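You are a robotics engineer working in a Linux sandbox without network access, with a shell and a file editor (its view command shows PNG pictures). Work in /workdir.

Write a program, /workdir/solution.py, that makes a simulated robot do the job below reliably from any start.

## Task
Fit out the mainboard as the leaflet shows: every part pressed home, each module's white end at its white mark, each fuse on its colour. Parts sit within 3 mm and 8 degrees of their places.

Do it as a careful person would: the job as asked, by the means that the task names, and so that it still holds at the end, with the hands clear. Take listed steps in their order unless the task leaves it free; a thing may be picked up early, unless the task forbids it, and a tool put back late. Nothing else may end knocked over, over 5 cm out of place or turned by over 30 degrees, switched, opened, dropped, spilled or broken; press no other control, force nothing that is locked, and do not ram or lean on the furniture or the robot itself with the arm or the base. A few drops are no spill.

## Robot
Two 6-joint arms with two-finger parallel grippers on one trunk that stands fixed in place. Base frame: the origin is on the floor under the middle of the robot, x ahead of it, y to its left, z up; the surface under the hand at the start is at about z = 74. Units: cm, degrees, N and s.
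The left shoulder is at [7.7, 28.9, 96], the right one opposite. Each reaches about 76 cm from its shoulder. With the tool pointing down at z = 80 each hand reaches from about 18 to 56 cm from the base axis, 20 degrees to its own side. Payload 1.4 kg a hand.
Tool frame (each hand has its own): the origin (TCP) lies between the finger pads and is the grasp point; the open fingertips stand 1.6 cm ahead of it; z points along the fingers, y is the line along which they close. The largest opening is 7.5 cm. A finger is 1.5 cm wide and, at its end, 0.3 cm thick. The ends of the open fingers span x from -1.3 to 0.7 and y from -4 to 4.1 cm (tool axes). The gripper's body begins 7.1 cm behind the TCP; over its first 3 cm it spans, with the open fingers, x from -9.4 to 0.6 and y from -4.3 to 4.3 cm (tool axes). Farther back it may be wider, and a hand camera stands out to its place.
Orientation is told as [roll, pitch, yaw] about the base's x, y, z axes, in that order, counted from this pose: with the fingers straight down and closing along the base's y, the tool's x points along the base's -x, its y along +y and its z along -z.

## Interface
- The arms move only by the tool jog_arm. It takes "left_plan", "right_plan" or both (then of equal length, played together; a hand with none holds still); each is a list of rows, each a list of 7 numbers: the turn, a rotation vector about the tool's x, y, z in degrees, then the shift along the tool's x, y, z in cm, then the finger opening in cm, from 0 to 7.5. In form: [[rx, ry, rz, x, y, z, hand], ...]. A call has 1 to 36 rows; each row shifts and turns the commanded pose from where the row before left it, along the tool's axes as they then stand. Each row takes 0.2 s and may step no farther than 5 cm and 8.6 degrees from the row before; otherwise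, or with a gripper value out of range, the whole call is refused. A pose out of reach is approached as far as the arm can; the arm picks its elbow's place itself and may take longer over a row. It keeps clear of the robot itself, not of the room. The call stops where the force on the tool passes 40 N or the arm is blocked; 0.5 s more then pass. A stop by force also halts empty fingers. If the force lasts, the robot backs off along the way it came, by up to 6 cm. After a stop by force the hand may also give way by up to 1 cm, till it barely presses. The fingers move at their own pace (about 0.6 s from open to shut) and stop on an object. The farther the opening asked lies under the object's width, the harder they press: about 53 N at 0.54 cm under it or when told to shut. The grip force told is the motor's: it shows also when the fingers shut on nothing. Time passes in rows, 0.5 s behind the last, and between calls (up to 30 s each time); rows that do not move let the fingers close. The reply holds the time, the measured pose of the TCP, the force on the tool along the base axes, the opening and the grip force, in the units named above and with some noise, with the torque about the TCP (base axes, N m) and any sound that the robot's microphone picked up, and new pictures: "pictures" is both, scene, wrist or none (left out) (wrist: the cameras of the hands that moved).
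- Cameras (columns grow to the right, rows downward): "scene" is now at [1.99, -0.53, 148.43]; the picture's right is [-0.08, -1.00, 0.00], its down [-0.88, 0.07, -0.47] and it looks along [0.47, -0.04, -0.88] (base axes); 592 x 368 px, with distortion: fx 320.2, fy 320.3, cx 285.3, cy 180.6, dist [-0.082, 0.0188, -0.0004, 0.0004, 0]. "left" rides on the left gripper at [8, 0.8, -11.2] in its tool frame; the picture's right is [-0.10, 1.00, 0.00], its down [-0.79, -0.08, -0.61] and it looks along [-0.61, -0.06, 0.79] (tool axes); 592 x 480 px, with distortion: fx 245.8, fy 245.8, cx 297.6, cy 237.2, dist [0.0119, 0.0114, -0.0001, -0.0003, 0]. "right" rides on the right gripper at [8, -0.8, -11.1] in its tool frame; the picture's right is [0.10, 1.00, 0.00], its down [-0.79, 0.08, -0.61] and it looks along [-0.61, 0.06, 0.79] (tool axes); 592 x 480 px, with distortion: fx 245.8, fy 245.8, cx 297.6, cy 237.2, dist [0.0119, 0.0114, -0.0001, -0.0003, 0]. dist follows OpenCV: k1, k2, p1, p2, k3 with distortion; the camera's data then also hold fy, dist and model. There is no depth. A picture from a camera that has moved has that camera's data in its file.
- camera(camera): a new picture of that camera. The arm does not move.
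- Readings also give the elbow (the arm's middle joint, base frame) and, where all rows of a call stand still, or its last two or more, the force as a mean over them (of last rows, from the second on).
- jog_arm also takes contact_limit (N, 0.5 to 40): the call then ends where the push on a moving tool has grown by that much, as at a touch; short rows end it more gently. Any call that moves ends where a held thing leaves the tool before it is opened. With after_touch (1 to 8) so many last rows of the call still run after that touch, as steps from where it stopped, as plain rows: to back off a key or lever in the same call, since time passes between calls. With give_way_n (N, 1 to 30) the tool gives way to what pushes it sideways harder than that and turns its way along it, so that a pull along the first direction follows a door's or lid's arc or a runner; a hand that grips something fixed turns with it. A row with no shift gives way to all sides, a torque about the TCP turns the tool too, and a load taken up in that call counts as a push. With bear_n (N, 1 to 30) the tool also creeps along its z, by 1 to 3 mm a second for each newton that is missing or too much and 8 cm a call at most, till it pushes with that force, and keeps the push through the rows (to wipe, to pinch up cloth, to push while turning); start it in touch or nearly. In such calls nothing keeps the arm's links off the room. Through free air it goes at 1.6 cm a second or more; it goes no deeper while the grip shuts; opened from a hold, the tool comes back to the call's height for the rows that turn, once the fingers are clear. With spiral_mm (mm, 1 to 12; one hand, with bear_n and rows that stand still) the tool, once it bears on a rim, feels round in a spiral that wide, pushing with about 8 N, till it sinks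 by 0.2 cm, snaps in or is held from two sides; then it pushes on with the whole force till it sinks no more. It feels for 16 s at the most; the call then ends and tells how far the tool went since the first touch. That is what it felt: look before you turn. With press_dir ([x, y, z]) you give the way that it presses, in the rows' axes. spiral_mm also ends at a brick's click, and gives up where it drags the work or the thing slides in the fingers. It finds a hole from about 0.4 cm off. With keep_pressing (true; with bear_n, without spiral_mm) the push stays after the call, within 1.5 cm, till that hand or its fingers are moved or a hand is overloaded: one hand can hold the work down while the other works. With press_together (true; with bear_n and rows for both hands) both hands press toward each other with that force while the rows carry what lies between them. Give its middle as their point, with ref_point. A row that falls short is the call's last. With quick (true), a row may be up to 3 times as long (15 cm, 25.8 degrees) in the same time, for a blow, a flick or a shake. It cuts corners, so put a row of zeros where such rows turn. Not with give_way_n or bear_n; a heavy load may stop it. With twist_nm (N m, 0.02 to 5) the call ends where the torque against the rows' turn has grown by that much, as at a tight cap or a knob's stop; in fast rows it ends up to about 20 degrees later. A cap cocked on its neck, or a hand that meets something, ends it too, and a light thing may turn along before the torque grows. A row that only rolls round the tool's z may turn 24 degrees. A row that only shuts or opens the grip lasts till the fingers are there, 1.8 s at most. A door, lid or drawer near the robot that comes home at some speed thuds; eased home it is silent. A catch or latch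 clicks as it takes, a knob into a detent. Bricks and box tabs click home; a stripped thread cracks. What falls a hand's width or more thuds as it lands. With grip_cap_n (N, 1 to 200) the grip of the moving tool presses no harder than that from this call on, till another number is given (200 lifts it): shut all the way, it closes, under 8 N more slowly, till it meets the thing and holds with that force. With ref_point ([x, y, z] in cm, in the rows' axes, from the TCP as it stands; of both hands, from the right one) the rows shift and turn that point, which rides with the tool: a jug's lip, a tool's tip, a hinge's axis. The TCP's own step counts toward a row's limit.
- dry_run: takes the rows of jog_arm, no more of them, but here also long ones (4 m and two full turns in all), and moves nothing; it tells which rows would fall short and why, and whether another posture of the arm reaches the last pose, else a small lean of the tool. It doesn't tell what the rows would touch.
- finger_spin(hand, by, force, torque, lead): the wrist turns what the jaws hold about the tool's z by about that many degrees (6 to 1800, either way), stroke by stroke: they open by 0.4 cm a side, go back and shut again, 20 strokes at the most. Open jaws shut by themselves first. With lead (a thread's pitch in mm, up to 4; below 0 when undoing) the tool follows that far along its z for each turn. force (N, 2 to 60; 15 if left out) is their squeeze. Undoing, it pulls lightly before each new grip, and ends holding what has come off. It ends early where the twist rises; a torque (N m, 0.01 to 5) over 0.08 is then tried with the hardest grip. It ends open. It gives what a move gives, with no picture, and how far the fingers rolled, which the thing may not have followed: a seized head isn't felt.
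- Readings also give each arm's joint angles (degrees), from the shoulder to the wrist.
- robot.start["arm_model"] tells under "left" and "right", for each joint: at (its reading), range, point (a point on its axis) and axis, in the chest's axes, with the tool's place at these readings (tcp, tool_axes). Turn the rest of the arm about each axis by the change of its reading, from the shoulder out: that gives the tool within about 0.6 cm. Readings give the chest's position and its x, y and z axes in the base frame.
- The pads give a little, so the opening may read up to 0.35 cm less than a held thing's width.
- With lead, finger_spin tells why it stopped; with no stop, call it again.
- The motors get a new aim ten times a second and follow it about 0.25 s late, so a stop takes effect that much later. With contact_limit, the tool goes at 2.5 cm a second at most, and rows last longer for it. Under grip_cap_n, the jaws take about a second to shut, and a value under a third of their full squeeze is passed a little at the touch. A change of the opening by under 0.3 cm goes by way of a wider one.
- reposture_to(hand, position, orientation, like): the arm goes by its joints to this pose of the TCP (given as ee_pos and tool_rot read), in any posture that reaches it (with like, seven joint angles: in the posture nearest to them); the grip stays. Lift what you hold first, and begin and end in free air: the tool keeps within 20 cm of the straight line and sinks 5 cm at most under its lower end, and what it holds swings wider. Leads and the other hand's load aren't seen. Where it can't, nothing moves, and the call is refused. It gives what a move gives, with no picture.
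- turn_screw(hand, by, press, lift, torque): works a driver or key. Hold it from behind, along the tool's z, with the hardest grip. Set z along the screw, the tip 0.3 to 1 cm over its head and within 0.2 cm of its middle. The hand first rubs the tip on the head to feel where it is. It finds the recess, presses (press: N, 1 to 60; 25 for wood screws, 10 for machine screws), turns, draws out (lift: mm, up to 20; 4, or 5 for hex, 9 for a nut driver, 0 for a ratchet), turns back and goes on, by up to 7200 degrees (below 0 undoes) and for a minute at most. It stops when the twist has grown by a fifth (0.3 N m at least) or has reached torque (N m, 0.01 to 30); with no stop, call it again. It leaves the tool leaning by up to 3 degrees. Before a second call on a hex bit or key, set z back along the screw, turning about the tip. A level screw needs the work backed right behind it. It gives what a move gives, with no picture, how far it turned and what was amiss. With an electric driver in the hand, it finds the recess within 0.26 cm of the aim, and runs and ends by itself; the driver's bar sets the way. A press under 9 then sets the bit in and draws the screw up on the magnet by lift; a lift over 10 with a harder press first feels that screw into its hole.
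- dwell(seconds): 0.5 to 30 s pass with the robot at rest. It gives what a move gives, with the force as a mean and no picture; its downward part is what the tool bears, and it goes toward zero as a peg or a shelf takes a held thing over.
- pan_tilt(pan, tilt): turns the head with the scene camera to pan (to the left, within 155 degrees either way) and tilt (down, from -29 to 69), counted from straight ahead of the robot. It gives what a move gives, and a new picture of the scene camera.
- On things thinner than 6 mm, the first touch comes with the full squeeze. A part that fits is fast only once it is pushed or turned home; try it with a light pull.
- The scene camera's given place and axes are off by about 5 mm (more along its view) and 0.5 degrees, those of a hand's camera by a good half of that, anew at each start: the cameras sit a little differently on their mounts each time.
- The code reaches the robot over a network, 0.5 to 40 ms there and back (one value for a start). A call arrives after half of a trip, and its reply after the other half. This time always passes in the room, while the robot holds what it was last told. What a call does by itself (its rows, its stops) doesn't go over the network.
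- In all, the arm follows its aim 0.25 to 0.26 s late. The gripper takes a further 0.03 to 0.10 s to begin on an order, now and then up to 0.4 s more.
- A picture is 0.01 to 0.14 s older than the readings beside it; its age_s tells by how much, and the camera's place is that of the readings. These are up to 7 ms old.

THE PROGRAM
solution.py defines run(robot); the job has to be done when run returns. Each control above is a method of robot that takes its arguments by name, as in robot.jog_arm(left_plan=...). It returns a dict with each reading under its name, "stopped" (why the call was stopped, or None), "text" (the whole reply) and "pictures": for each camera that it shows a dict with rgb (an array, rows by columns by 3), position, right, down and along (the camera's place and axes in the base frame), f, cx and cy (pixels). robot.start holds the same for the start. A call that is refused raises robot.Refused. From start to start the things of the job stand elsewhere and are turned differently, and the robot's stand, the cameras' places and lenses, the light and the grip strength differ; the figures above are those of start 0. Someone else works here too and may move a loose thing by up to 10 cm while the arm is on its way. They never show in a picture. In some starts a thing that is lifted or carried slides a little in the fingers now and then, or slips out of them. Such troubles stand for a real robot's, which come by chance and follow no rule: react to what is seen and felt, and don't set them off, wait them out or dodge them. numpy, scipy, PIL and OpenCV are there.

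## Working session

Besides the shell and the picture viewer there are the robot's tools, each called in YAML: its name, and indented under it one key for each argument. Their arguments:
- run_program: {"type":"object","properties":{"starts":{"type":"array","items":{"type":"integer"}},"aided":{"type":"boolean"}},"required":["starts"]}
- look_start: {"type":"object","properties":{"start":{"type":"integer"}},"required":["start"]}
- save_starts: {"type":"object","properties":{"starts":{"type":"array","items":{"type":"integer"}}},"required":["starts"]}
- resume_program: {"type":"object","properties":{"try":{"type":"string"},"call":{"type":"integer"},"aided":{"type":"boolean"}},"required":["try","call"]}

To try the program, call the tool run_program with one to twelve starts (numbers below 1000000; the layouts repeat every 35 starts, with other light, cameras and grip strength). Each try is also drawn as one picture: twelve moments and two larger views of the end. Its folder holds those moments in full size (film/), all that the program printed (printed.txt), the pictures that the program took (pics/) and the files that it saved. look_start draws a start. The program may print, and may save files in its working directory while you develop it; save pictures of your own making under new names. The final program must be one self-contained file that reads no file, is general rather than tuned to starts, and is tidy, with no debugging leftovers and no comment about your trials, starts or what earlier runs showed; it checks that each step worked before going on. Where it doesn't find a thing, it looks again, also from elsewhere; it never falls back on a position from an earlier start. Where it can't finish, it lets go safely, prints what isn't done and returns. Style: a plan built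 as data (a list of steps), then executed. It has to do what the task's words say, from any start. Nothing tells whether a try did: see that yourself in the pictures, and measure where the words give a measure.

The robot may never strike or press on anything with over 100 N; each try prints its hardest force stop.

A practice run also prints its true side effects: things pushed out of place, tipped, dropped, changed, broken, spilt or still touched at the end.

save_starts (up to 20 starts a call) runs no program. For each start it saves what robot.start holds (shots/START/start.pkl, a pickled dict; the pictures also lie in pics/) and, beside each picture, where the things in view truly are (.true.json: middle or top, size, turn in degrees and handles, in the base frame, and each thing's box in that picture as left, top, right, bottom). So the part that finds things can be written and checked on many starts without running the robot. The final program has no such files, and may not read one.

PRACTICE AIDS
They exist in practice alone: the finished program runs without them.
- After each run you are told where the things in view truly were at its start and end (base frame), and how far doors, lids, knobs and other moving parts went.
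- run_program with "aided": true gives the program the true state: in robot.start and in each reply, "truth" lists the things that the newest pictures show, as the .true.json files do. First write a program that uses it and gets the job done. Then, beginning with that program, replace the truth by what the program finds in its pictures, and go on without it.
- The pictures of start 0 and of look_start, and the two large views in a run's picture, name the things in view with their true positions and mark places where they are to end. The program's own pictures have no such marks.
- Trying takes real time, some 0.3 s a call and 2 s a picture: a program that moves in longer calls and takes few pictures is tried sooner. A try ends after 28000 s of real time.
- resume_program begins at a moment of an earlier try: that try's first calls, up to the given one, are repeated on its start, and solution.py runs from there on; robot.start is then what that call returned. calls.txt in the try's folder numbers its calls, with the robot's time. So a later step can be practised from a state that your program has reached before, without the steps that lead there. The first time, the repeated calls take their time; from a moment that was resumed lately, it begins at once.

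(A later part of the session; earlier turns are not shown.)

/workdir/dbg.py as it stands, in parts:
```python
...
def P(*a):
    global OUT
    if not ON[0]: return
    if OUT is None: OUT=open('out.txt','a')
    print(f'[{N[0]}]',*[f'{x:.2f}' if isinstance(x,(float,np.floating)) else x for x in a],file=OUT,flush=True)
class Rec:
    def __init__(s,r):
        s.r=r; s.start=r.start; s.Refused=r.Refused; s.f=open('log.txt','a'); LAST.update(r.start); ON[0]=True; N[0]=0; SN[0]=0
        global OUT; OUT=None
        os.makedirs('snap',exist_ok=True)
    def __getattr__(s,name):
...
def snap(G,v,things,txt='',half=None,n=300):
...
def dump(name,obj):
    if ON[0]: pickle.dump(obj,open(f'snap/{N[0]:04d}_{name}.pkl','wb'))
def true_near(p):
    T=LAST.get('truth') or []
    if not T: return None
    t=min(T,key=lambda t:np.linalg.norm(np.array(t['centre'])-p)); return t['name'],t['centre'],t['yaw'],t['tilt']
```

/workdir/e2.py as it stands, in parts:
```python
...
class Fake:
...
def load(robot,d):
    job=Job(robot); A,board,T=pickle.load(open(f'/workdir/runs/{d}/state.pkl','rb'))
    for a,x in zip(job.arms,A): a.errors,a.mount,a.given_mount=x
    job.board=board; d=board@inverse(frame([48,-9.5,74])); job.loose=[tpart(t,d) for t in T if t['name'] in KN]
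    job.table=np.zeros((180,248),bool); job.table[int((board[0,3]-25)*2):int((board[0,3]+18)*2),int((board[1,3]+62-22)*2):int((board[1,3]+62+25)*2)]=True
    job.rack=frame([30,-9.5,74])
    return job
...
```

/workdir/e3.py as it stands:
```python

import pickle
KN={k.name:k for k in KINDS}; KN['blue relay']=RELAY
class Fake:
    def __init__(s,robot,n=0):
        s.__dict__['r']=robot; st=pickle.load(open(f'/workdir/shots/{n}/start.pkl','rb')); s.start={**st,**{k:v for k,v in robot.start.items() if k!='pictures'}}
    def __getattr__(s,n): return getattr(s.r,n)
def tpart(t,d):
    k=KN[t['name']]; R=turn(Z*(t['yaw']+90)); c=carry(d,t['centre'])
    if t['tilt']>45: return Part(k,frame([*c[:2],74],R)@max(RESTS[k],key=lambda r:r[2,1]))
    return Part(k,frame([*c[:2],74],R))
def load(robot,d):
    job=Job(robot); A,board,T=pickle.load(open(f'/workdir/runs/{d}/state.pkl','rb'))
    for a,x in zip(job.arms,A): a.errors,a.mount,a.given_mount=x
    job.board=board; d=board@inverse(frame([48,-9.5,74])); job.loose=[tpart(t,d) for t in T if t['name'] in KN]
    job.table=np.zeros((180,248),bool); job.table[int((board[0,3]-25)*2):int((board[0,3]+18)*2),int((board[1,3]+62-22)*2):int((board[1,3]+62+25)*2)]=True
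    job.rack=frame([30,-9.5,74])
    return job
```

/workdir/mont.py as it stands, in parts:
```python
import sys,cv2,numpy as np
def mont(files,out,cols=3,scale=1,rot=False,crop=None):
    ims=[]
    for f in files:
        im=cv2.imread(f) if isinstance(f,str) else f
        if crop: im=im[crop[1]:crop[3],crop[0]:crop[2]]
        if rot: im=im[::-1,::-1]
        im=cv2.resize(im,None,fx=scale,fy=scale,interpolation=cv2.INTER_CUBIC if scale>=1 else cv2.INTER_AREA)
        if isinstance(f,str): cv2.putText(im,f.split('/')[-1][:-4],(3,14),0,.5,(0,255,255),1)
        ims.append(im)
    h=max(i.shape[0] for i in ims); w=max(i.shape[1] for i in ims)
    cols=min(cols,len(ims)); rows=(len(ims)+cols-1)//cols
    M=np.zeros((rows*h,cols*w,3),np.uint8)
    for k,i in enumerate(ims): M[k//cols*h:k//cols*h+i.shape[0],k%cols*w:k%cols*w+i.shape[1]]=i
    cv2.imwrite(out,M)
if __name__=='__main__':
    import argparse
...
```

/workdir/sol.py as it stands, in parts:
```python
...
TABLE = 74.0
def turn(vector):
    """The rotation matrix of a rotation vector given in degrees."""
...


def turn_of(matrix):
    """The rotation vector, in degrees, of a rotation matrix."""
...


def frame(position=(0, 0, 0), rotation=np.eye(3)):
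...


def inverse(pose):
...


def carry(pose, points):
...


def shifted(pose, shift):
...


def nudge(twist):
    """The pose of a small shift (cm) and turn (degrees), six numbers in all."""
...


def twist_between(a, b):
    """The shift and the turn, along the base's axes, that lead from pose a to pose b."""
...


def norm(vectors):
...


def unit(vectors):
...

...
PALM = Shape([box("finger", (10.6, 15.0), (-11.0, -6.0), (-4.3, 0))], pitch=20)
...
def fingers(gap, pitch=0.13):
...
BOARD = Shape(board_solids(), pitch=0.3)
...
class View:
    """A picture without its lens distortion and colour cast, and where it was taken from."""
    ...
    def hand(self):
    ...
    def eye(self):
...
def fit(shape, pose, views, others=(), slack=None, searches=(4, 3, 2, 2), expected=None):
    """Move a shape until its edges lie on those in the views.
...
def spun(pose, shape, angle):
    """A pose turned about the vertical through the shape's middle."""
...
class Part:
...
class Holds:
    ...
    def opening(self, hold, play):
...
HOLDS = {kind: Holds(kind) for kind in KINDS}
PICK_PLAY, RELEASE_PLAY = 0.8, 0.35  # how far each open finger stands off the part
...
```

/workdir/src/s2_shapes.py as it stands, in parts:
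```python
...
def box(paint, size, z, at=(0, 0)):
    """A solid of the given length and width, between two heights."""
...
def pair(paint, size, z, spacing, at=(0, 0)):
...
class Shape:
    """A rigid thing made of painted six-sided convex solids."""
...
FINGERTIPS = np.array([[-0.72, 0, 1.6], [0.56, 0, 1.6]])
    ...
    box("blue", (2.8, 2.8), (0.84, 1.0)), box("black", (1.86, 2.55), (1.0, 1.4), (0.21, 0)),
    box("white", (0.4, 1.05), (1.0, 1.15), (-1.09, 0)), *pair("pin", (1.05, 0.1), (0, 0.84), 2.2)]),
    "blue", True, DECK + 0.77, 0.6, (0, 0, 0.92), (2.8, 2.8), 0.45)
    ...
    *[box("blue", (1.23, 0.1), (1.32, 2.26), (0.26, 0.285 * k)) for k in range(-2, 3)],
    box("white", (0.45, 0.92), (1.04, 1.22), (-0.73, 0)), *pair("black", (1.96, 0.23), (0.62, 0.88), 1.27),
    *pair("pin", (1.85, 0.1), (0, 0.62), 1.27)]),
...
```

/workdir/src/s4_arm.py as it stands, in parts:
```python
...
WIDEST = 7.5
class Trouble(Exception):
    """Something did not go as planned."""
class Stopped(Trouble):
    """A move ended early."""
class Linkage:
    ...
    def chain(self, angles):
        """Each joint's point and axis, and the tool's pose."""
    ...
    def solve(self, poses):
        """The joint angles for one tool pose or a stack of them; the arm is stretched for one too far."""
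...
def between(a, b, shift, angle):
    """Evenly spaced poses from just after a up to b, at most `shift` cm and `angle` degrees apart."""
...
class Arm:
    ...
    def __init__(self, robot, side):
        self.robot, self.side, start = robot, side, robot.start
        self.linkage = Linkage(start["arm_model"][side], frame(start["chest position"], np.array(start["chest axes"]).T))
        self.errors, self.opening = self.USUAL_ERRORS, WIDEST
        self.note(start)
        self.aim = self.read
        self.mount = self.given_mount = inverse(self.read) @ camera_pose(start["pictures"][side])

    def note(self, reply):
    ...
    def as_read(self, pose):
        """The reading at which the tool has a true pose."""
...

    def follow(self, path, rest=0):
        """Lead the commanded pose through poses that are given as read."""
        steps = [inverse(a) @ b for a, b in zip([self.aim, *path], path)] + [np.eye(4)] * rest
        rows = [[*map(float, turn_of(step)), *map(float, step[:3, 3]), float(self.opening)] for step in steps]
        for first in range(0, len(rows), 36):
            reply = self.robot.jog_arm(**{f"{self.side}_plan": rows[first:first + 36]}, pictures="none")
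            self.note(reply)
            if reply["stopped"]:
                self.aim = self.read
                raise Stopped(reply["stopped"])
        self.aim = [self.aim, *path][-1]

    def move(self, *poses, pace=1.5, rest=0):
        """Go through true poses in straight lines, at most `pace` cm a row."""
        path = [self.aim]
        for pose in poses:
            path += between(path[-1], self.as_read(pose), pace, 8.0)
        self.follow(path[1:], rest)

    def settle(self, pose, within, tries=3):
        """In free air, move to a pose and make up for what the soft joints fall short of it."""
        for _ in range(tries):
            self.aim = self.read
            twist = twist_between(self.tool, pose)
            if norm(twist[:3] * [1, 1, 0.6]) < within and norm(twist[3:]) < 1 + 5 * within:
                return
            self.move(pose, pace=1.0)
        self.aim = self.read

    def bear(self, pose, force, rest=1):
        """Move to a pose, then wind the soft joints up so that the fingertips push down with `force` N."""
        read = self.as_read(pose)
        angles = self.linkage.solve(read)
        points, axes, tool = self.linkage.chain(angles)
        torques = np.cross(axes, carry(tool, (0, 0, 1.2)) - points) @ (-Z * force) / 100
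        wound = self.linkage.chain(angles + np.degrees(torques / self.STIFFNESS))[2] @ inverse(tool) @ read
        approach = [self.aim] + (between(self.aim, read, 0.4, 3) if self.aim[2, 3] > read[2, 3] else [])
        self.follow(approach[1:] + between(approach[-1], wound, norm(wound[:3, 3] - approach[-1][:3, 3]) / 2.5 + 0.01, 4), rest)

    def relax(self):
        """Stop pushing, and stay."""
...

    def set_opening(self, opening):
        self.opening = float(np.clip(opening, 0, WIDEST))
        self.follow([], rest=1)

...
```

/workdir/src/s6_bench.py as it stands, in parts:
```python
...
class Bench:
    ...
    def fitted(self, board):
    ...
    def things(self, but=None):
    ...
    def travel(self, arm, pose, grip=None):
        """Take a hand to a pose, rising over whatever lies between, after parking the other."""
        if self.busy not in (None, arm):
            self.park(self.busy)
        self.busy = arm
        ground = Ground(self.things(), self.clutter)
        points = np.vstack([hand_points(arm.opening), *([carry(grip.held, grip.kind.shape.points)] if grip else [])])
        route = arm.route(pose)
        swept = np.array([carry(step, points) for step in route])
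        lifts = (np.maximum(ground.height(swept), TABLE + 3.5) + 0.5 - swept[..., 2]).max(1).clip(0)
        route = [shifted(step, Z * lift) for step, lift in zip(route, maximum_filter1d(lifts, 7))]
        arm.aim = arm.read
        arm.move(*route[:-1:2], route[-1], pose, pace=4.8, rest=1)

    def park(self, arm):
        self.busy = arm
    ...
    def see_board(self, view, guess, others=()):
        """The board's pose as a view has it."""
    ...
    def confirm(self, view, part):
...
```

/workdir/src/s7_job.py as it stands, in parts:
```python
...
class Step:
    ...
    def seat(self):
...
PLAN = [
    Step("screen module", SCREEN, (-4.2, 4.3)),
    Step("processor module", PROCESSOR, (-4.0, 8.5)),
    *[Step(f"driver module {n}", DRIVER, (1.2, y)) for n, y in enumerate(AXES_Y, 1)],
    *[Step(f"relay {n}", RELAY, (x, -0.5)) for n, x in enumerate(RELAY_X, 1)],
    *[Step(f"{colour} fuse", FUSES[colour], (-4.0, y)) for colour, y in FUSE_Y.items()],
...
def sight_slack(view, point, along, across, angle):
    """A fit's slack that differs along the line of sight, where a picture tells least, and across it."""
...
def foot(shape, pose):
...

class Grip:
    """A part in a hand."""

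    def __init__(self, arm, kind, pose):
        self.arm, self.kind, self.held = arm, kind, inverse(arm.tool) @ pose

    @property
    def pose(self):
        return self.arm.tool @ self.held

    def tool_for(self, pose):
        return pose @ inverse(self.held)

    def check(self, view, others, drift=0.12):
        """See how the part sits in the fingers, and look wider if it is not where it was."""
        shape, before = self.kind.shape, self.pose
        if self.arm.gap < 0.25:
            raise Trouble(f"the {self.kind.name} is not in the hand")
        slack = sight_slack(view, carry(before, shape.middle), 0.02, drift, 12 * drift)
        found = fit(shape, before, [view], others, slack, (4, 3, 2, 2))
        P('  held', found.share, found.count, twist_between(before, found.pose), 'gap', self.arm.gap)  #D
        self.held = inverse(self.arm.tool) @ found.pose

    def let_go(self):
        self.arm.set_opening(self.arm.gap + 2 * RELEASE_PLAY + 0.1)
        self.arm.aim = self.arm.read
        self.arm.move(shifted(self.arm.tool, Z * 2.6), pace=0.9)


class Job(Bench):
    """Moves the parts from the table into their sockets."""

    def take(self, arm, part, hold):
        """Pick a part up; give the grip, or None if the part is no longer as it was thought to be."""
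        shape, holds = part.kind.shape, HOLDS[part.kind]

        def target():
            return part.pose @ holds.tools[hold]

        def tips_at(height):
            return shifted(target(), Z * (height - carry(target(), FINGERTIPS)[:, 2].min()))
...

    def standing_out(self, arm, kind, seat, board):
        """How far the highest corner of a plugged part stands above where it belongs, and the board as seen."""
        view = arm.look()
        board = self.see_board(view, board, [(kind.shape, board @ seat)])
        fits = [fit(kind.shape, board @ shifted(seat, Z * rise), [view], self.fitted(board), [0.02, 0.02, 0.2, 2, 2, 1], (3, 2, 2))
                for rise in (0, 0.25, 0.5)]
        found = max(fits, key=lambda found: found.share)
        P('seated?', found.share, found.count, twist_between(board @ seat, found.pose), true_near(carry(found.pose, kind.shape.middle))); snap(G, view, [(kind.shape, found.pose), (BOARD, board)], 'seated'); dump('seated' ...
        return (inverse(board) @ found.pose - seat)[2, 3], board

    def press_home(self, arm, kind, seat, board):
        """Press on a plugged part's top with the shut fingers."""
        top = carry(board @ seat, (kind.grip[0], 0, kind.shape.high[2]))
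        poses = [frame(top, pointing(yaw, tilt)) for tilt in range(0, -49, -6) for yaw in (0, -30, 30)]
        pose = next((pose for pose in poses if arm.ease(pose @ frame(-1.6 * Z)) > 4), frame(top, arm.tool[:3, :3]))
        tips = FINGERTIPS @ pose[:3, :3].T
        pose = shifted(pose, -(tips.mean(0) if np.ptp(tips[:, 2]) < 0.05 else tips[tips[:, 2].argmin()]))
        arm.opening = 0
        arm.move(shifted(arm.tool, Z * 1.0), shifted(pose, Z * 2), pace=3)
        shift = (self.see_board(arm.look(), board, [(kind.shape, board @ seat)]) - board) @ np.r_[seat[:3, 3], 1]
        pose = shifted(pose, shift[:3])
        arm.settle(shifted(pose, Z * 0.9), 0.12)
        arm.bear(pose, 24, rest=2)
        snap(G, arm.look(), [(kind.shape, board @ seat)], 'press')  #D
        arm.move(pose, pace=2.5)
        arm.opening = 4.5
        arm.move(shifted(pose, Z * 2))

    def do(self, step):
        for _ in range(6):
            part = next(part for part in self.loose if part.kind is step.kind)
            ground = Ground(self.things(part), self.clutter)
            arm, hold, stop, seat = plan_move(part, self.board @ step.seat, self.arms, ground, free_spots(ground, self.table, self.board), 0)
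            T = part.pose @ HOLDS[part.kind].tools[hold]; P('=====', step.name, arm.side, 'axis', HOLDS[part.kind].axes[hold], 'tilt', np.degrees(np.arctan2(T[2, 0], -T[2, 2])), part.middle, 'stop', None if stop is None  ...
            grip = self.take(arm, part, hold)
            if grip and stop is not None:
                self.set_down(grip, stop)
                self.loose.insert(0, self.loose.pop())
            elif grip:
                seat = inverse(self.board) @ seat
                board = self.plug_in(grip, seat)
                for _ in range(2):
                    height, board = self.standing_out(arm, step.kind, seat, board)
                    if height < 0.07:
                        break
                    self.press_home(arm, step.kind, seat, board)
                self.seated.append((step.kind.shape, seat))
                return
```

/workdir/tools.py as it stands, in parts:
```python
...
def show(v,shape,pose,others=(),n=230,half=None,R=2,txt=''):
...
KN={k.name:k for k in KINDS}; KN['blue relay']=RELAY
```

```bash
cd /workdir
ls runs/015_start0/snap/*.pkl | tr '\n' ' ' | sed 's#runs/015_start0/snap/##g'; cat ba2.py | head -70; python3 -c "
import json
for t in json.load(open('shots/0/pics/000_scene.true.json'))['things']: print(t)" | cut -c1-220
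```

```text
0007_felt.pkl 0014_high.pkl 0018_low.pkl 0022_low.pkl 0024_push.pkl 0026_home.pkl 0030_seated.pkl 0040_seated.pkl 0048_felt.pkl 0055_high.pkl 0059_low.pkl 0061_push.pkl 0066_low.pkl 0070_low.pkl 0074_low.pkl 0076_push.pkl 0081_low.pkl 0085_low.pkl 0089_low.pkl 0091_push.pkl 0095_low.pkl 0099_low.pkl 0102_low.pkl 0104_push.pkl 0109_low.pkl 0113_low.pkl 0117_low.pkl 0119_push.pkl 0121_home.pkl 0125_seated.pkl 0134_seated.pkl 0149_felt.pkl 0157_high.pkl 0160_low.pkl 0164_low.pkl 0166_push.pkl 0171_low.pkl 0175_low.pkl 0177_push.pkl 0182_low.pkl 0185_low.pkl 0187_push.pkl 0192_low.pkl 0195_low.pkl 0197_push.pkl 0202_low.pkl 0206_low.pkl 0210_low.pkl 0212_push.pkl 0217_low.pkl 0219_low.pkl 0223_low.pkl 0225_push.pkl 0230_low.pkl 0234_low.pkl 0238_low.pkl 0240_push.pkl 0245_low.pkl 0249_low.pkl 0253_low.pkl 0255_push.pkl from pm import *
import pickle,sys
from mont import mont
from kin import Kin,J
from vis0 import campose
np.set_printoptions(precision=2,suppress=True,linewidth=200)
L=pickle.load(open('runs/005_start0/log.pkl','rb')); V=[r for r in L if r['tag']=='view']; C0=pickle.load(open('cams0.pkl','rb')); _,Cs,MK,_,ids=pickle.load(open('ba3.pkl','rb'))
W=frame([46.62,-9.3,74]); views=[View(r['pictures'][r['hand']],W@Cs[i] if i in Cs else C0[i]) for i,r in enumerate(V)]
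TT={tuple(t['centre']):t for r in V for t in r['truth']}
def mod(g): return [box('blue',(g.L,g.W),(g.zt-.16,g.zt))]
M={'screen module':(dict(L=2.8,W=2.8,zt=1.01,gx=.25,gl=1.9,gw=2.6,top=1.4,wx=-1.1,wl=.42,ww=1.2,wh=1.06),lambda g:mod(g)+[box('black',(g.gl,g.gw),(g.zt,g.top),(g.gx,0)),box('white',(g.wl,g.ww),(g.zt,g.wh),(g.wx,0)),*pair('pin',(1.05,.1),(0,.85),2.2)],['L','W','top']),
'processor module':(dict(L=4.4,W=1.8,zt=1.01,gx=.6,gl=2.,gw=1.3,gh=1.3,top=1.4,wx=-1.85,wl=.7,ww=.8,hl=3.7,hz=.6),lambda g:mod(g)+[box('grey',(g.gl,g.gw),(g.zt,g.gh),(g.gx,0)),box('white',(g.wl,g.ww),(g.zt,g.top),(g.wx,0)),*pair('black',(g.hl,.25),(g.hz,g.zt-.16),1.52),*pair('pin',(3.6,.1),(0,.6),1.52)],['L','top']),
'driver module':(dict(L=2.05,W=1.52,zt=1.01,gx=.25,gl=1.2,gw=1.2,top=2.26,wx=-.72,wl=.45,ww=1.,wh=1.1,hl=2.,hz=.6,fb=1.25),lambda g:[box('purple',(g.L,g.W),(g.zt-.16,g.zt)),box('blue',(g.gl,g.gw),(g.zt,g.fb),(g.gx,0)),*[box('blue',(g.gl,.1),(g.fb,g.top),(g.gx,k*(g.gw-.1)/4)) for k in range(-2,3)],box('white',(g.wl,g.ww),(g.zt,g.wh),(g.wx,0)),*pair('black',(g.hl,.25),(g.hz,g.zt-.16),1.27),*pair('pin',(1.85,.1),(0,.6),1.27)],['L','top']),
'blue relay':(dict(L=1.5,W=1.9,z0=.6,top=2.15),lambda g:[box('sky',(g.L,g.W),(g.z0,g.top)),*pair('pin',(1.,.1),(0,g.z0),1.2)],['W','top']),
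'terminal plug':(dict(L=1.3,W=2.1,z0=.8,top=2.,tl=.85,tw=1.8),lambda g:[box('green',(g.L,g.W),(g.z0,g.top)),box('green',(g.tl,g.tw),(0,g.z0))],['W','top']),
'fuse':(dict(L=1.9,W=.6,zc=1.7,top=1.9,bl=1.7,bw=.42,z0=.65,px=.46,pl=.5),lambda g:[box(g.c,(g.L,g.W),(g.zc,g.top)),box(g.c,(g.bl,g.bw),(g.z0,g.zc)),*[box('white',(g.pl,.08),(0,g.z0),(s*g.px,0)) for s in(1,-1)]],['L','top'])}
ims=[];OBS={}
for name,(p,mk,fixed) in M.items():
    obs=[]
    solids=lambda p,c:mk(type('o',(),dict(p,c=c)))
    for c,t in TT.items():
        if name not in t['name']: continue
        col=t['name'].split()[0]; sh=Shape(solids(p,col))
        for i,v in enumerate(views):
            u,z=v.project(c)
            if not(3<z and norm(np.array(c)-v.pose[:3,3])<22 and v.holds(u,25) and u[1]<(185 if 150<u[0]<440 else 260)): continue
            best=None
            if name=='fuse': Rs=[turn([0,0,t['yaw']+a])@turn([87,0,0]) for a in (0,90,180,270)]
            else: Rs=[turn([0,0,t['yaw']+a]) for a in (90,-90)]
            for k,R in enumerate(Rs):
                f=fit(sh,frame(c,R)@frame(-sh.middle),[v],(),[.5,.5,.3,1,1,2],(12,9,6,4,3,2,2))
                if best is None or f.share>best[0].share: best=(f,k)
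            if best[0].share>.45: obs.append([v,best[0].pose,col,best[1],frame(c,Rs[best[1]])@frame(-sh.middle)])
    keys=[k for k in p if k not in fixed]
    for it in range(8):
        H=np.eye(len(keys))*100; g=np.zeros(len(keys)); qs=[]
        cache={}
        for o in obs:
            v,pose,col=o[:3]
            if col not in cache:
                sh=Shape(solids(p,col)); c0=sh.corners; dP=[]
                own=[]
                for k in keys:
                    s2=Shape(solids({**p,k:p[k]+1e-6},col)); dP.append((s2.edge_points-sh.edge_points)/1e-6 if len(s2.edge_points)==len(sh.edge_points) else sh.edge_points*0)
                cache[col]=sh,np.array(dP)
            sh,dP=cache[col]
            f=fit(sh,pose,[v],(),[.5,.5,.3,1,1,2],(2,2),o[4]); o[1]=f.pose; qs.append(f.share)
            e=find_edges(v,sh,f.pose,(),2); w=e.weight/(1+(e.offset/(1 if it<4 else .5))**2); Jp=np.einsum('kij,ij->ik',dP[:,e.index],e.slopes[:,:3]); Jc=e.slopes
            A=np.linalg.solve(Jc.T@(Jc*w[:,None])+np.diag([1,1,1,.3,.3,.1,10]),(Jc*w[:,None]).T); Jp=Jp-Jc@(A@Jp); r=e.offset-Jc@(A@e.offset)
            H+=Jp.T@(Jp*w[:,None]); g+=Jp.T@(w*r)
        for k,d in zip(keys,np.linalg.solve(H,g)): p[k]+=d
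    print(name,len(obs),np.bincount([o[3] for o in obs]),np.mean(qs).round(2),{k:round(float(v),2) for k,v in p.items()},'dz',np.median([o[1][2,3]-o[4][2,3] for o in obs]).round(2))
    obs.sort(key=lambda o:norm(o[1][:3,3]-o[0].pose[:3,3]))
    ims+=[show(o[0],Shape(solids(p,o[2])),o[1]) for o in obs[:4]]
mont(ims,'v/a.png',8)
{'name': 'processor module', 'centre': [52.2, 13.4, 74.7], 'size': [1.8, 4.4, 1.4], 'yaw': -124.0, 'tilt': 0, 'foot_top_z': [74.0, 75.4]}
{'name': 'screen module', 'centre': [61.5, -5.0, 74.7], 'size': [2.8, 2.8, 1.4], 'yaw': -133.0, 'tilt': 0, 'foot_top_z': [74.0, 75.4], 'box': [274, 112, 288, 123]}
{'name': 'driver module', 'centre': [30.0, 5.6, 75.1], 'size': [1.5, 2.1, 2.3], 'yaw': -116.0, 'tilt': 0, 'foot_top_z': [74.0, 76.3], 'box': [242, 217, 251, 228]}
{'name': 'driver module', 'centre': [32.9, -0.3, 75.1], 'size': [1.5, 2.1, 2.3], 'yaw': 141.0, 'tilt': 0, 'foot_top_z': [74.0, 76.3], 'box': [264, 205, 275, 215]}
{'name': 'driver module', 'centre': [54.1, 5.0, 75.1], 'size': [1.5, 2.1, 2.3], 'yaw': 29.0, 'tilt': 0, 'foot_top_z': [74.0, 76.3], 'box': [242, 136, 251, 145]}
{'name': 'driver module', 'centre': [40.1, 15.0, 75.1], 'size': [1.5, 2.1, 2.3], 'yaw': 148.0, 'tilt': 0, 'foot_top_z': [74.0, 76.3], 'box': [204, 183, 214, 193]}
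{'name': 'driver module', 'centre': [59.5, 5.5, 75.1], 'size': [1.5, 2.1, 2.3], 'yaw': -15.0, 'tilt': 0, 'foot_top_z': [74.0, 76.3], 'box': [240, 120, 249, 129]}
{'name': 'blue relay', 'centre': [48.8, -29.7, 75.1], 'size': [1.9, 1.5, 2.2], 'yaw': 111.0, 'tilt': 0, 'foot_top_z': [74.0, 76.1], 'box': [369, 144, 375, 153]}
{'name': 'blue relay', 'centre': [42.5, -31.6, 75.1], 'size': [1.9, 1.5, 2.2], 'yaw': -102.0, 'tilt': 0, 'foot_top_z': [74.0, 76.1], 'box': [382, 163, 391, 172]}
{'name': 'red fuse', 'centre': [24.9, 2.3, 74.2], 'size': [0.6, 1.9, 1.9], 'yaw': 3.0, 'tilt': 87, 'foot_top_z': [73.9, 74.6], 'box': [256, 239, 265, 248]}
{'name': 'blue fuse', 'centre': [35.6, -13.5, 74.2], 'size': [0.6, 1.9, 1.9], 'yaw': -106.0, 'tilt': 87, 'foot_top_z': [73.9, 74.6], 'box': [317, 194, 325, 202]}
{'name': 'yellow fuse', 'centre': [27.3, -1.5, 74.2], 'size': [0.6, 1.9, 1.9], 'yaw': -25.0, 'tilt': 87, 'foot_top_z': [73.9, 74.6], 'box': [273, 228, 282, 237]}
{'name': 'terminal plug', 'centre': [30.4, 9.5, 75.0], 'size': [2.1, 1.3, 2.0], 'yaw': -19.0, 'tilt': 0, 'foot_top_z': [74.0, 76.0], 'box': [226, 216, 235, 228]}
{'name': 'terminal plug', 'centre': [27.1, -28.2, 75.0], 'size': [2.1, 1.3, 2.0], 'yaw': -34.0, 'tilt': 0, 'foot_top_z': [74.0, 76.0], 'box': [382, 217, 391, 229]}
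{'name': 'terminal plug', 'centre': [34.9, -18.4, 75.0], 'size': [2.1, 1.3, 2.0], 'yaw': 13.0, 'tilt': 0, 'foot_top_z': [74.0, 76.0], 'box': [338, 191, 346, 202]}
{'name': 'terminal plug', 'centre': [60.0, -16.2, 75.0], 'size': [2.1, 1.3, 2.0], 'yaw': 12.0, 'tilt': 0, 'foot_top_z': [74.0, 76.0], 'box': [317, 114, 323, 124]}
```

```bash
cd /workdir; cat > y2.py <<'EOF'
from tools import *
import sys
def ld(f):
    d=pickle.load(open(f,'rb')); v=View.__new__(View); v.rgb=d[1].astype('f4'); v.pose=d[2]; v.f=245.8; v.centre=np.array([297.6,237.2]); v.size=np.array([592,480])
    v.own_hand=[(s,inverse(v.pose)@d[3]) for s in (fingers(d[4]),PALM)]; v.covered=np.zeros((480,592),bool); return KN[d[0]],v,d[5],d
if __name__=='__main__':
    ims=[]
    for n in ('0007_felt','0014_high','0030_seated','0040_seated','0048_felt','0076_push','0149_felt','0166_push'):
        k,v,p,d=ld(f'runs/015_start0/snap/{n}.pkl'); ims.append(show(v,k.shape,p,n=400,txt=n))
    mont(ims,'v/a.png',4)
EOF
python3 y2.py
```

```text
(no output)
```

View /workdir/v/a.png

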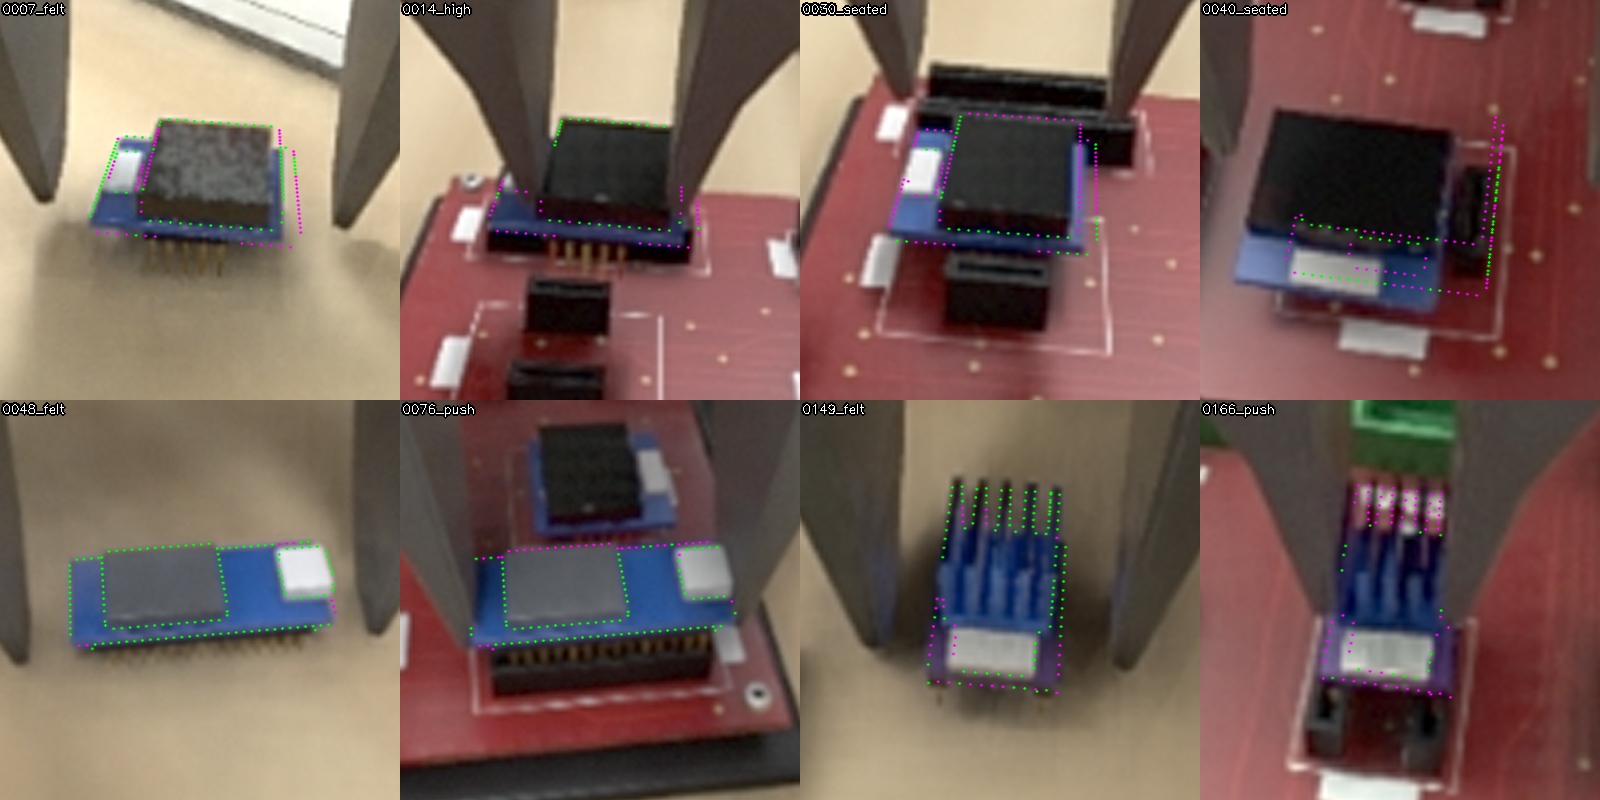

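```bash
cd /workdir; cat > y3.py <<'EOF'
from y2 import *
ims=[]
for n in ('0007_felt','0014_high','0030_seated','0040_seated','0149_felt','0157_high','0166_push','0255_push'):
    k,v,p,d=ld(f'runs/015_start0/snap/{n}.pkl'); oth=[(BOARD,d[6])] if len(d)>6 else []
    ray=unit(carry(p,k.shape.middle)-v.eye); best=None
    if n=='0040_seated': p=shifted(p,Y*-0.55)
    if n=='0040_seated': p=max((fit(k.shape,shifted(p,(a,b,0)),[v],oth,[.3,.3,.3,2,2,3],(4,3,2,2)) for a in (-.3,0,.3) for b in (0,.5,1)),key=lambda f:f.share).pose
    for s in (-.6,-.3,0,.3,.6):
      for a in (-4,0,4):
        f=fit(k.shape,spun(shifted(p,ray*s),k.shape,a),[v],oth,[.6,.6,.6,2,2,4],(4,3,2,2))
        if best is None or f.share>best.share: best=f
    print(n,best.share,twist_between(p,best.pose),twist_between(p,best.pose)[:3]@ray,np.sqrt(np.diag(best.spread)))
    ims.append(show(v,k.shape,best.pose,oth,n=400,txt=n))
mont(ims,'v/a.png',4)
EOF
python3 y3.py
```

```text
0007_felt 0.8015267175572519 [ 0.59  0.83 -0.49  1.59 -1.68 -0.79] 1.125962095074998 [0.01 0.09 0.05 0.43 0.53 0.37]
0014_high 0.96875 [-0.04  0.64 -0.32  1.92 -0.63 -1.35] 0.7156333519426439 [0.02 0.12 0.07 0.55 0.66 0.67]
0030_seated 0.8373983739837398 [-0.11  0.67 -0.43  0.94  1.93  0.19] 0.7965686721109406 [0.01 0.06 0.03 0.57 0.63 0.38]
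0040_seated 0.7450980392156863 [-0.02 -0.01  0.03 -0.37  0.01 -0.18] -0.03758846404260688 [0.05 0.02 0.11 1.45 1.73 0.6 ]
0149_felt 0.8076923076923077 [-0.19  0.13  0.3   2.06  1.44  0.1 ] -0.37494969674406886 [0.06 0.01 0.09 0.54 1.53 0.48]
0157_high 0.8317757009345794 [-0.1  -0.03  0.17 -1.24 -0.06 -1.18] -0.20183801181778172 [0.07 0.01 0.12 0.91 1.57 0.72]
0166_push 0.7037037037037037 [ 0.02 -0.   -0.05 -0.1  -0.13 -0.02] 0.051433693124308386 [0.13 0.02 0.22 0.98 1.93 0.81]
0255_push 0.7654320987654321 [-0.22 -0.01  0.4   0.09 -0.14 -0.37] -0.45679548803706177 [0.11 0.02 0.19 0.96 1.92 0.8 ]
```

View /workdir/v/a.png

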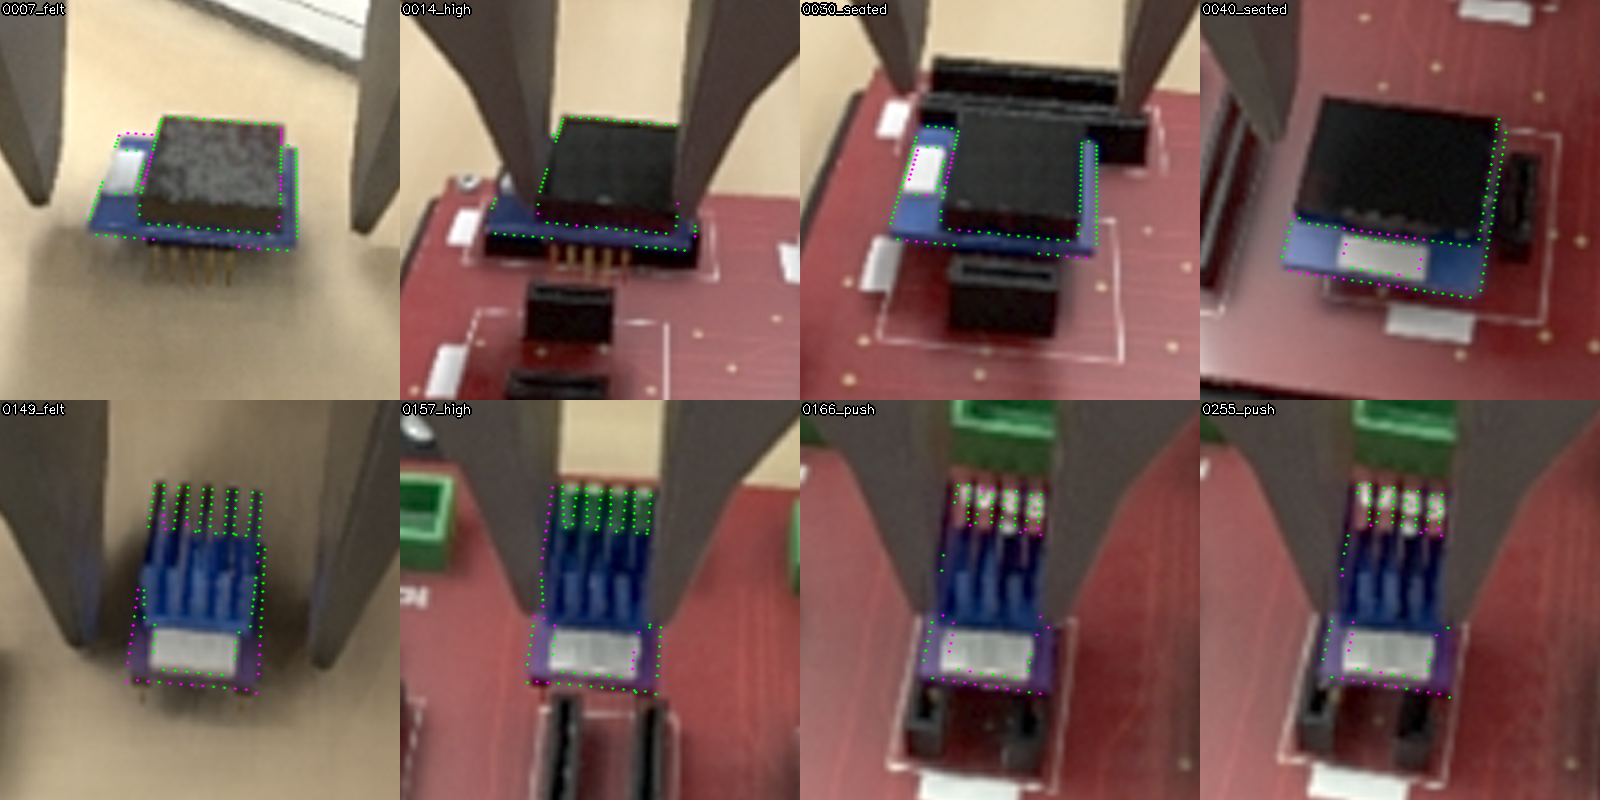

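```bash
cd /workdir; python3 - <<'EOF'
import re
s=open('src/s4_arm.py').read()
a=s.index('    def follow(self, path, rest=0):'); b=s.index('    def set_opening(self, opening):')
s=s[:a]+'''    def follow(self, path, rest=0):
        """Lead the commanded pose through poses that are given as read."""
        steps = [inverse(a) @ b for a, b in zip([self.aim, *path], path)] + [np.eye(4)] * rest
        rows = [[*map(float, turn_of(step)), *map(float, step[:3, 3]), float(self.opening)] for step in steps]
        for first in range(0, len(rows), 36):
            reply = self.robot.jog_arm(**{f"{self.side}_plan": rows[first:first + 36]}, pictures="none")
            self.note(reply)
            if reply["stopped"]:
                self.rebase()
                raise Stopped(reply["stopped"])
        self.aim = [self.aim, *path][-1]

    def rebase(self):
        """In free air: count further moves from where the tool has got to, which makes up for its lag."""
        self.aim = self.slack_aim = self.read

    def lead(self, poses, pace):
        """The path that takes off any push and then joins true poses by straight lines, `pace` cm a row."""
        path = [] if self.aim is self.slack_aim else between(self.aim, self.slack_aim, 3, 7)
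        for pose in poses:
            path += between(self.slack_aim, read := self.as_read(pose), pace, 8)
            self.slack_aim = read
        return path

    def move(self, *poses, pace=1.5, rest=0):
        self.follow(self.lead(poses, pace), rest)
        self.slack_aim = self.aim

    def wound(self, point, force):
        """The aim that winds the soft joints up so that a point of the blocked tool pushes with a force."""
        angles = self.linkage.solve(self.slack_aim)
        points, axes, tool = self.linkage.chain(angles)
        torques = np.cross(axes, carry(tool, point) - points) @ force / 100
        return self.linkage.chain(angles + np.degrees(torques / self.STIFFNESS))[2] @ inverse(tool) @ self.slack_aim

    def press(self, pose, point, forces, rise=0.0, stir=0.0, twist=0.0):
        """Come down on a pose from `rise` cm above and push a point of the tool down with each force in turn.

        Meanwhile the aim circles by `stir` cm and swings about the upright by `twist` degrees.
        """
        if rise:
            path = self.lead([shifted(pose, Z * rise)], 2)
            self.aim, start = self.slack_aim, self.aim
            path, self.aim = path + self.lead([pose], 0.4), start
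        else:
            path, self.slack_aim = [], self.as_read(pose)
        for k, force in enumerate(forces):
            phase, fade = k * np.pi / 3, min(1, (len(forces) - 1 - k) / 3)
            aim = self.wound(point, -Z * force)
            centre = frame(carry(aim, point))
            aim = centre @ nudge(fade * np.array([stir * np.cos(phase), stir * np.sin(phase), 0, 0, 0, twist * np.sin(1.5 * phase)])) @ inverse(centre) @ aim
            path += between([self.aim, *path][-1], aim, 4, 8)
        self.follow(path, rest=1)

'''+s[b:]
s=s.replace("        self.aim = self.read\n        self.mount =","        self.rebase()\n        self.mount =")
s=s.replace("""        self.opening = float(np.clip(opening, 0, WIDEST))
        self.follow([], rest=1)""","""        self.opening = float(np.clip(opening, 0, WIDEST))
        self.follow([], rest=1)""")
open('src/s4_arm.py','w').write(s)
s=open('src/s6_bench.py').read()
s=s.replace("        arm.aim = arm.read\n","        arm.rebase()\n")
s=s.replace("pace=4.8, rest=1)\n","pace=4.8, rest=1)\n        arm.rebase()\n")
open('src/s6_bench.py','w').write(s)
s=open('src/s2_shapes.py').read()
s=s.replace('''box("white", (0.4, 1.05), (1.0, 1.15), (-1.09, 0)), *pair("pin", (1.05, 0.1), (0, 0.84), 2.2)]),''','''box("white", (0.4, 1.15), (1.0, 1.15), (-1.09, 0)), *pair("black", (1.25, 0.25), (0.6, 0.84), 2.2),
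    *pair("pin", (1.05, 0.1), (0, 0.6), 2.2)]),''').replace('box("white", (0.45, 0.92), (1.04, 1.22)','box("white", (0.45, 1.05), (1.04, 1.22)')
open('src/s2_shapes.py','w').write(s)

s=open('src/s7_job.py').read()
a=s.index('class Grip:'); b=s.index('    def standing_out(')
s=s[:a]+'''class Grip:
    """A part in a hand."""

    def __init__(self, arm, kind, pose):
        self.arm, self.kind, self.held = arm, kind, inverse(arm.tool) @ pose

    @property
    def pose(self):
        return self.arm.tool @ self.held

    def tool_for(self, pose):
        return pose @ inverse(self.held)

    def refit(self, view, others, along, across, angle):
        shape = self.kind.shape
        return fit(shape, self.pose, [view], others, sight_slack(view, carry(self.pose, shape.middle), along, across, angle), (4, 3, 2, 2))

    def check(self, view, others):
        """See whether the part still sits in the fingers as it did."""
        if self.arm.gap < 0.25:
            raise Trouble(f"the {self.kind.name} is not in the hand")
        kept, moved = self.refit(view, others, 0.002, 0.004, 0.1), self.refit(view, others, 0.06, 0.2, 3)
        P('  held', kept.share, moved.share, moved.count, twist_between(self.pose, moved.pose), 'gap', self.arm.gap)  #D
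        if moved.share > kept.share + 0.1:
            self.held = inverse(self.arm.tool) @ moved.pose

    def let_go(self):
        self.arm.move(rest=1)
        self.arm.set_opening(self.arm.gap + 2 * RELEASE_PLAY + 0.1)
        self.arm.rebase()
        self.arm.move(shifted(self.arm.tool, Z * 3), pace=0.9)


class Job(Bench):
    """Moves the parts from the table into their sockets."""

    def take(self, arm, part, hold):
        """Pick a part up; give the grip, or None if the part is no longer as it was thought to be."""
        shape, holds = part.kind.shape, HOLDS[part.kind]

        def target():
            return part.pose @ holds.tools[hold]

        def tips_at(height):
            return shifted(target(), Z * (height - carry(target(), FINGERTIPS)[:, 2].min()))

        def look(tag):
            view = arm.look()
            found = fit(shape, part.pose, [view], others, sight_slack(view, part.middle, 0.5, 0.3, 1.5), (6, 4, 3, 2, 2))
            P(tag, found.share, found.count, twist_between(part.pose, found.pose), 'tips over foot', carry(arm.tool, FINGERTIPS)[:, 2].min() - foot(shape, found.pose), 'F', arm.lift, 'off', twist_between(found.pose @ holds.tools[hold], arm.tool)); snap(G, view, [(shape, found.pose)], tag); dump(tag, (part.kind.name, view, arm.tool, arm.gap, found.pose, others))  #D
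            part.pose = found.pose

        arm.opening = min(holds.opening(hold, PICK_PLAY + 0.8), WIDEST)
        self.travel(arm, shifted(target(), Z * 5.5))
        if not self.confirm(arm.look(), part):
            return None
        arm.opening = holds.opening(hold, PICK_PLAY)
        others = self.things(part)
        arm.move(tips_at(carry(part.pose, shape.points)[:, 2].max() + 0.5), pace=1, rest=1)
        look('over')
        arm.rebase()
        tip = FINGERTIPS[carry(target(), FINGERTIPS)[:, 2].argmin()]
        arm.press(tips_at(foot(shape, part.pose) - 0.3), tip, [3, 6], rise=0.8)
        look('felt')
        if carry(target(), FINGERTIPS)[:, 2].min() > foot(shape, part.pose) + 0.3:
            arm.move(shifted(target(), Z * 1.5), shifted(target(), Z * 0.2), pace=0.5, rest=1)
            for _ in range(3):
                if twist_between(target(), arm.tool)[2] < 0.12:
                    break
                arm.rebase()
                arm.move(target(), pace=0.3, rest=1)
            look('ready')
        else:
            arm.move(rest=1)
        grip = Grip(arm, part.kind, part.pose)
        grip.held = shifted(grip.held, -Y * carry(grip.held, part.kind.grip)[1])
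        self.loose.remove(part)
        arm.set_opening(0)
        arm.rebase()
        arm.move(shifted(arm.tool, Z * 3), pace=1, rest=1)
        view = arm.look()
        found = grip.refit(view, others, 0.15, 0.25, 3)
        P('held', found.share, found.count, twist_between(grip.pose, found.pose), 'gap', arm.gap); snap(G, view, [(shape, found.pose)], 'held'); dump('held', (part.kind.name, view, arm.tool, arm.gap, found.pose, others))  #D
        grip.held = inverse(arm.tool) @ found.pose
        return grip

    def set_down(self, grip, pose):
        """Put a held part on the table."""
        arm, kind = grip.arm, grip.kind
        self.travel(arm, grip.tool_for(shifted(pose, Z * 2)), grip)
        grip.check(arm.look(), self.things())
        arm.press(grip.tool_for(shifted(pose, -Z * 0.3)), carry(grip.held @ inverse(pose), (*carry(pose, kind.shape.middle)[:2], TABLE)), [2, 4], rise=1.5)
        P('set down', arm.lift, twist_between(pose, grip.pose))  #D
        self.loose.append(Part(kind, shifted(pose, (grip.pose - pose)[:3, 3] * [1, 1, 0])))
        grip.let_go()

    def gauge(self, grip, seat, board, tag):
        """The board as seen from here, how far the held part is from its seat, and the line of sight to it."""
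        arm, kind = grip.arm, grip.kind
        view = arm.look()
        seen = self.see_board(view, board, [(kind.shape, grip.pose)])
        grip.check(view, self.fitted(seen))
        off = twist_between(seat, inverse(seen) @ grip.pose)
        P(tag, 'off', off, 'F', arm.lift, true_near(carry(grip.pose, kind.shape.middle))); snap(G, view, [(kind.shape, grip.pose), (BOARD, seen)], tag); dump(tag, (kind.name, view, arm.tool, arm.gap, grip.pose, self.fitted(seen), seat))  #D
        return seen, off, unit(carry(grip.pose, kind.shape.middle) - view.eye) @ seen[:3, :3]

    def plug_in(self, grip, seat):
        """Line a held part up over its socket, push it in and let go; `seat` is its pose on the board."""
        arm, kind = grip.arm, grip.kind
        self.travel(arm, grip.tool_for(self.board @ shifted(seat, Z * (kind.depth + 2))), grip)
        board = seen = self.gauge(grip, seat, self.board, 'high')[0]
        bias = np.zeros(6)
        rng = np.random.default_rng(1)
        for attempt in range(TRIALS + 5):
            extra = np.r_[rng.normal(0, 0.12, 2), 0, 0, 0, 0] * (1 < attempt < TRIALS)
            def goal(height):
                twist = bias + extra
                return grip.tool_for(board @ frame(seat[:3, 3] + twist[:3] + Z * height, turn(twist[3:]) @ seat[:3, :3]))
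            stir = (0, 0.35)[attempt % 2]
            arm.press(goal(kind.depth - 0.15), grip.held[:3, 3], np.linspace(0.5, 5, 12) if stir else [2.5, 5], rise=2.2, stir=stir, twist=stir * 3)
            seen, off, ray = self.gauge(grip, seat, seen, f'peck{stir}')
            arm.press(goal(0), grip.held[:3, 3], [10, 15, 20, 25])
            seen, off2, ray = self.gauge(grip, seat, seen, 'push')
            P('RESULT', kind.name, 'stir', stir, 'extra', extra[:2], 'peck', off, 'push', off2, 'ray', ray)
            if attempt >= TRIALS and off2[2] < 0.2 and norm(off2[:2]) < 0.25:
                break
            bias -= (off - extra) * [1, 1, 0, 1, 1, 1] * (0.8 if attempt < 2 else 0.35)
            arm.move(goal(0), goal(3), pace=1)
        grip.let_go()
        return seen

'''+s[b:]
s=s.replace("arm.settle(shifted(pose, Z * 0.9), 0.12)\n        arm.bear(pose, 24, rest=2)","arm.rebase()\n        arm.press(pose, (0, 0, 1.6), [8, 16, 24], rise=1.5)")
s=s.replace("arm.move(pose, pace=2.5)\n        arm.opening = 4.5","arm.move()\n        arm.opening = 4.5")
s=s.replace("""view.rgb.astype('f2'), view.pose, arm.tool, arm.gap, found.pose, board, seat, LAST.get('truth')))""","view, arm.tool, arm.gap, found.pose, self.fitted(board), seat))")
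s=s.replace("                    if height < 0.07:","                    if height < 9.07:")
open('src/s7_job.py','w').write(s)

s=open('dbg.py').read()
s=s.replace("""    if ON[0]: pickle.dump(obj,open(f'snap/{N[0]:04d}_{name}.pkl','wb'))""","""    if not ON[0]: return
    def enc(o):
        t=type(o).__name__
        if t=='View': return dict(view=1,rgb=cv2.imencode('.png',np.clip(o.rgb*.8+.5,0,255).astype('u1'))[1],pose=o.pose,f=o.f,centre=o.centre,size=o.size,own_hand=enc(o.own_hand),covered=np.packbits(o.covered))
        if t=='Shape': return dict(shape=1,paints=o.paints,corners=o.corners)
        if t in('list','tuple'): return [enc(x) for x in o]
        return o
    pickle.dump(enc(obj),open(f'snap/{N[0]:04d}_{name}.pkl','wb'))""")
open('dbg.py','w').write(s)
open('tools.py','a').write('''
SH={}
def undump(f):
    def dec(o):
        if isinstance(o,dict) and 'view' in o:
            v=View.__new__(View); v.rgb=cv2.imdecode(o['rgb'],1).astype('f4')/.8; v.pose,v.f,v.centre,v.size=o['pose'],o['f'],o['centre'],o['size']
            v.own_hand=dec(o['own_hand']); v.covered=np.unpackbits(o['covered']).reshape(v.rgb.shape[:2])>0; return v
        if isinstance(o,dict) and 'shape' in o:
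            if len(o['paints'])==len(BOARD.paints): return BOARD
            k=o['corners'].tobytes()+o['paints'].tobytes()
            if k not in SH: SH[k]=Shape(list(zip(o['paints'],o['corners'])),2)
            return SH[k]
        if isinstance(o,list): return [dec(x) for x in o]
        return o
    return dec(pickle.load(open(f,'rb')))
''')
EOF
cat e3.py > e2.py; cat >> e2.py <<'EOF'
TRIALS=10
def run(robot):
    robot=Rec(Fake(robot)); job=load(robot,'010_start0')
    for i in (0,1,5,7,15,9):
        try: job.do(PLAN[i])
        except Trouble as e: P('TROUBLE',e); break
EOF
python3 build.py e2.py; python3 -c "import sol"
```

```text
(no output)
```

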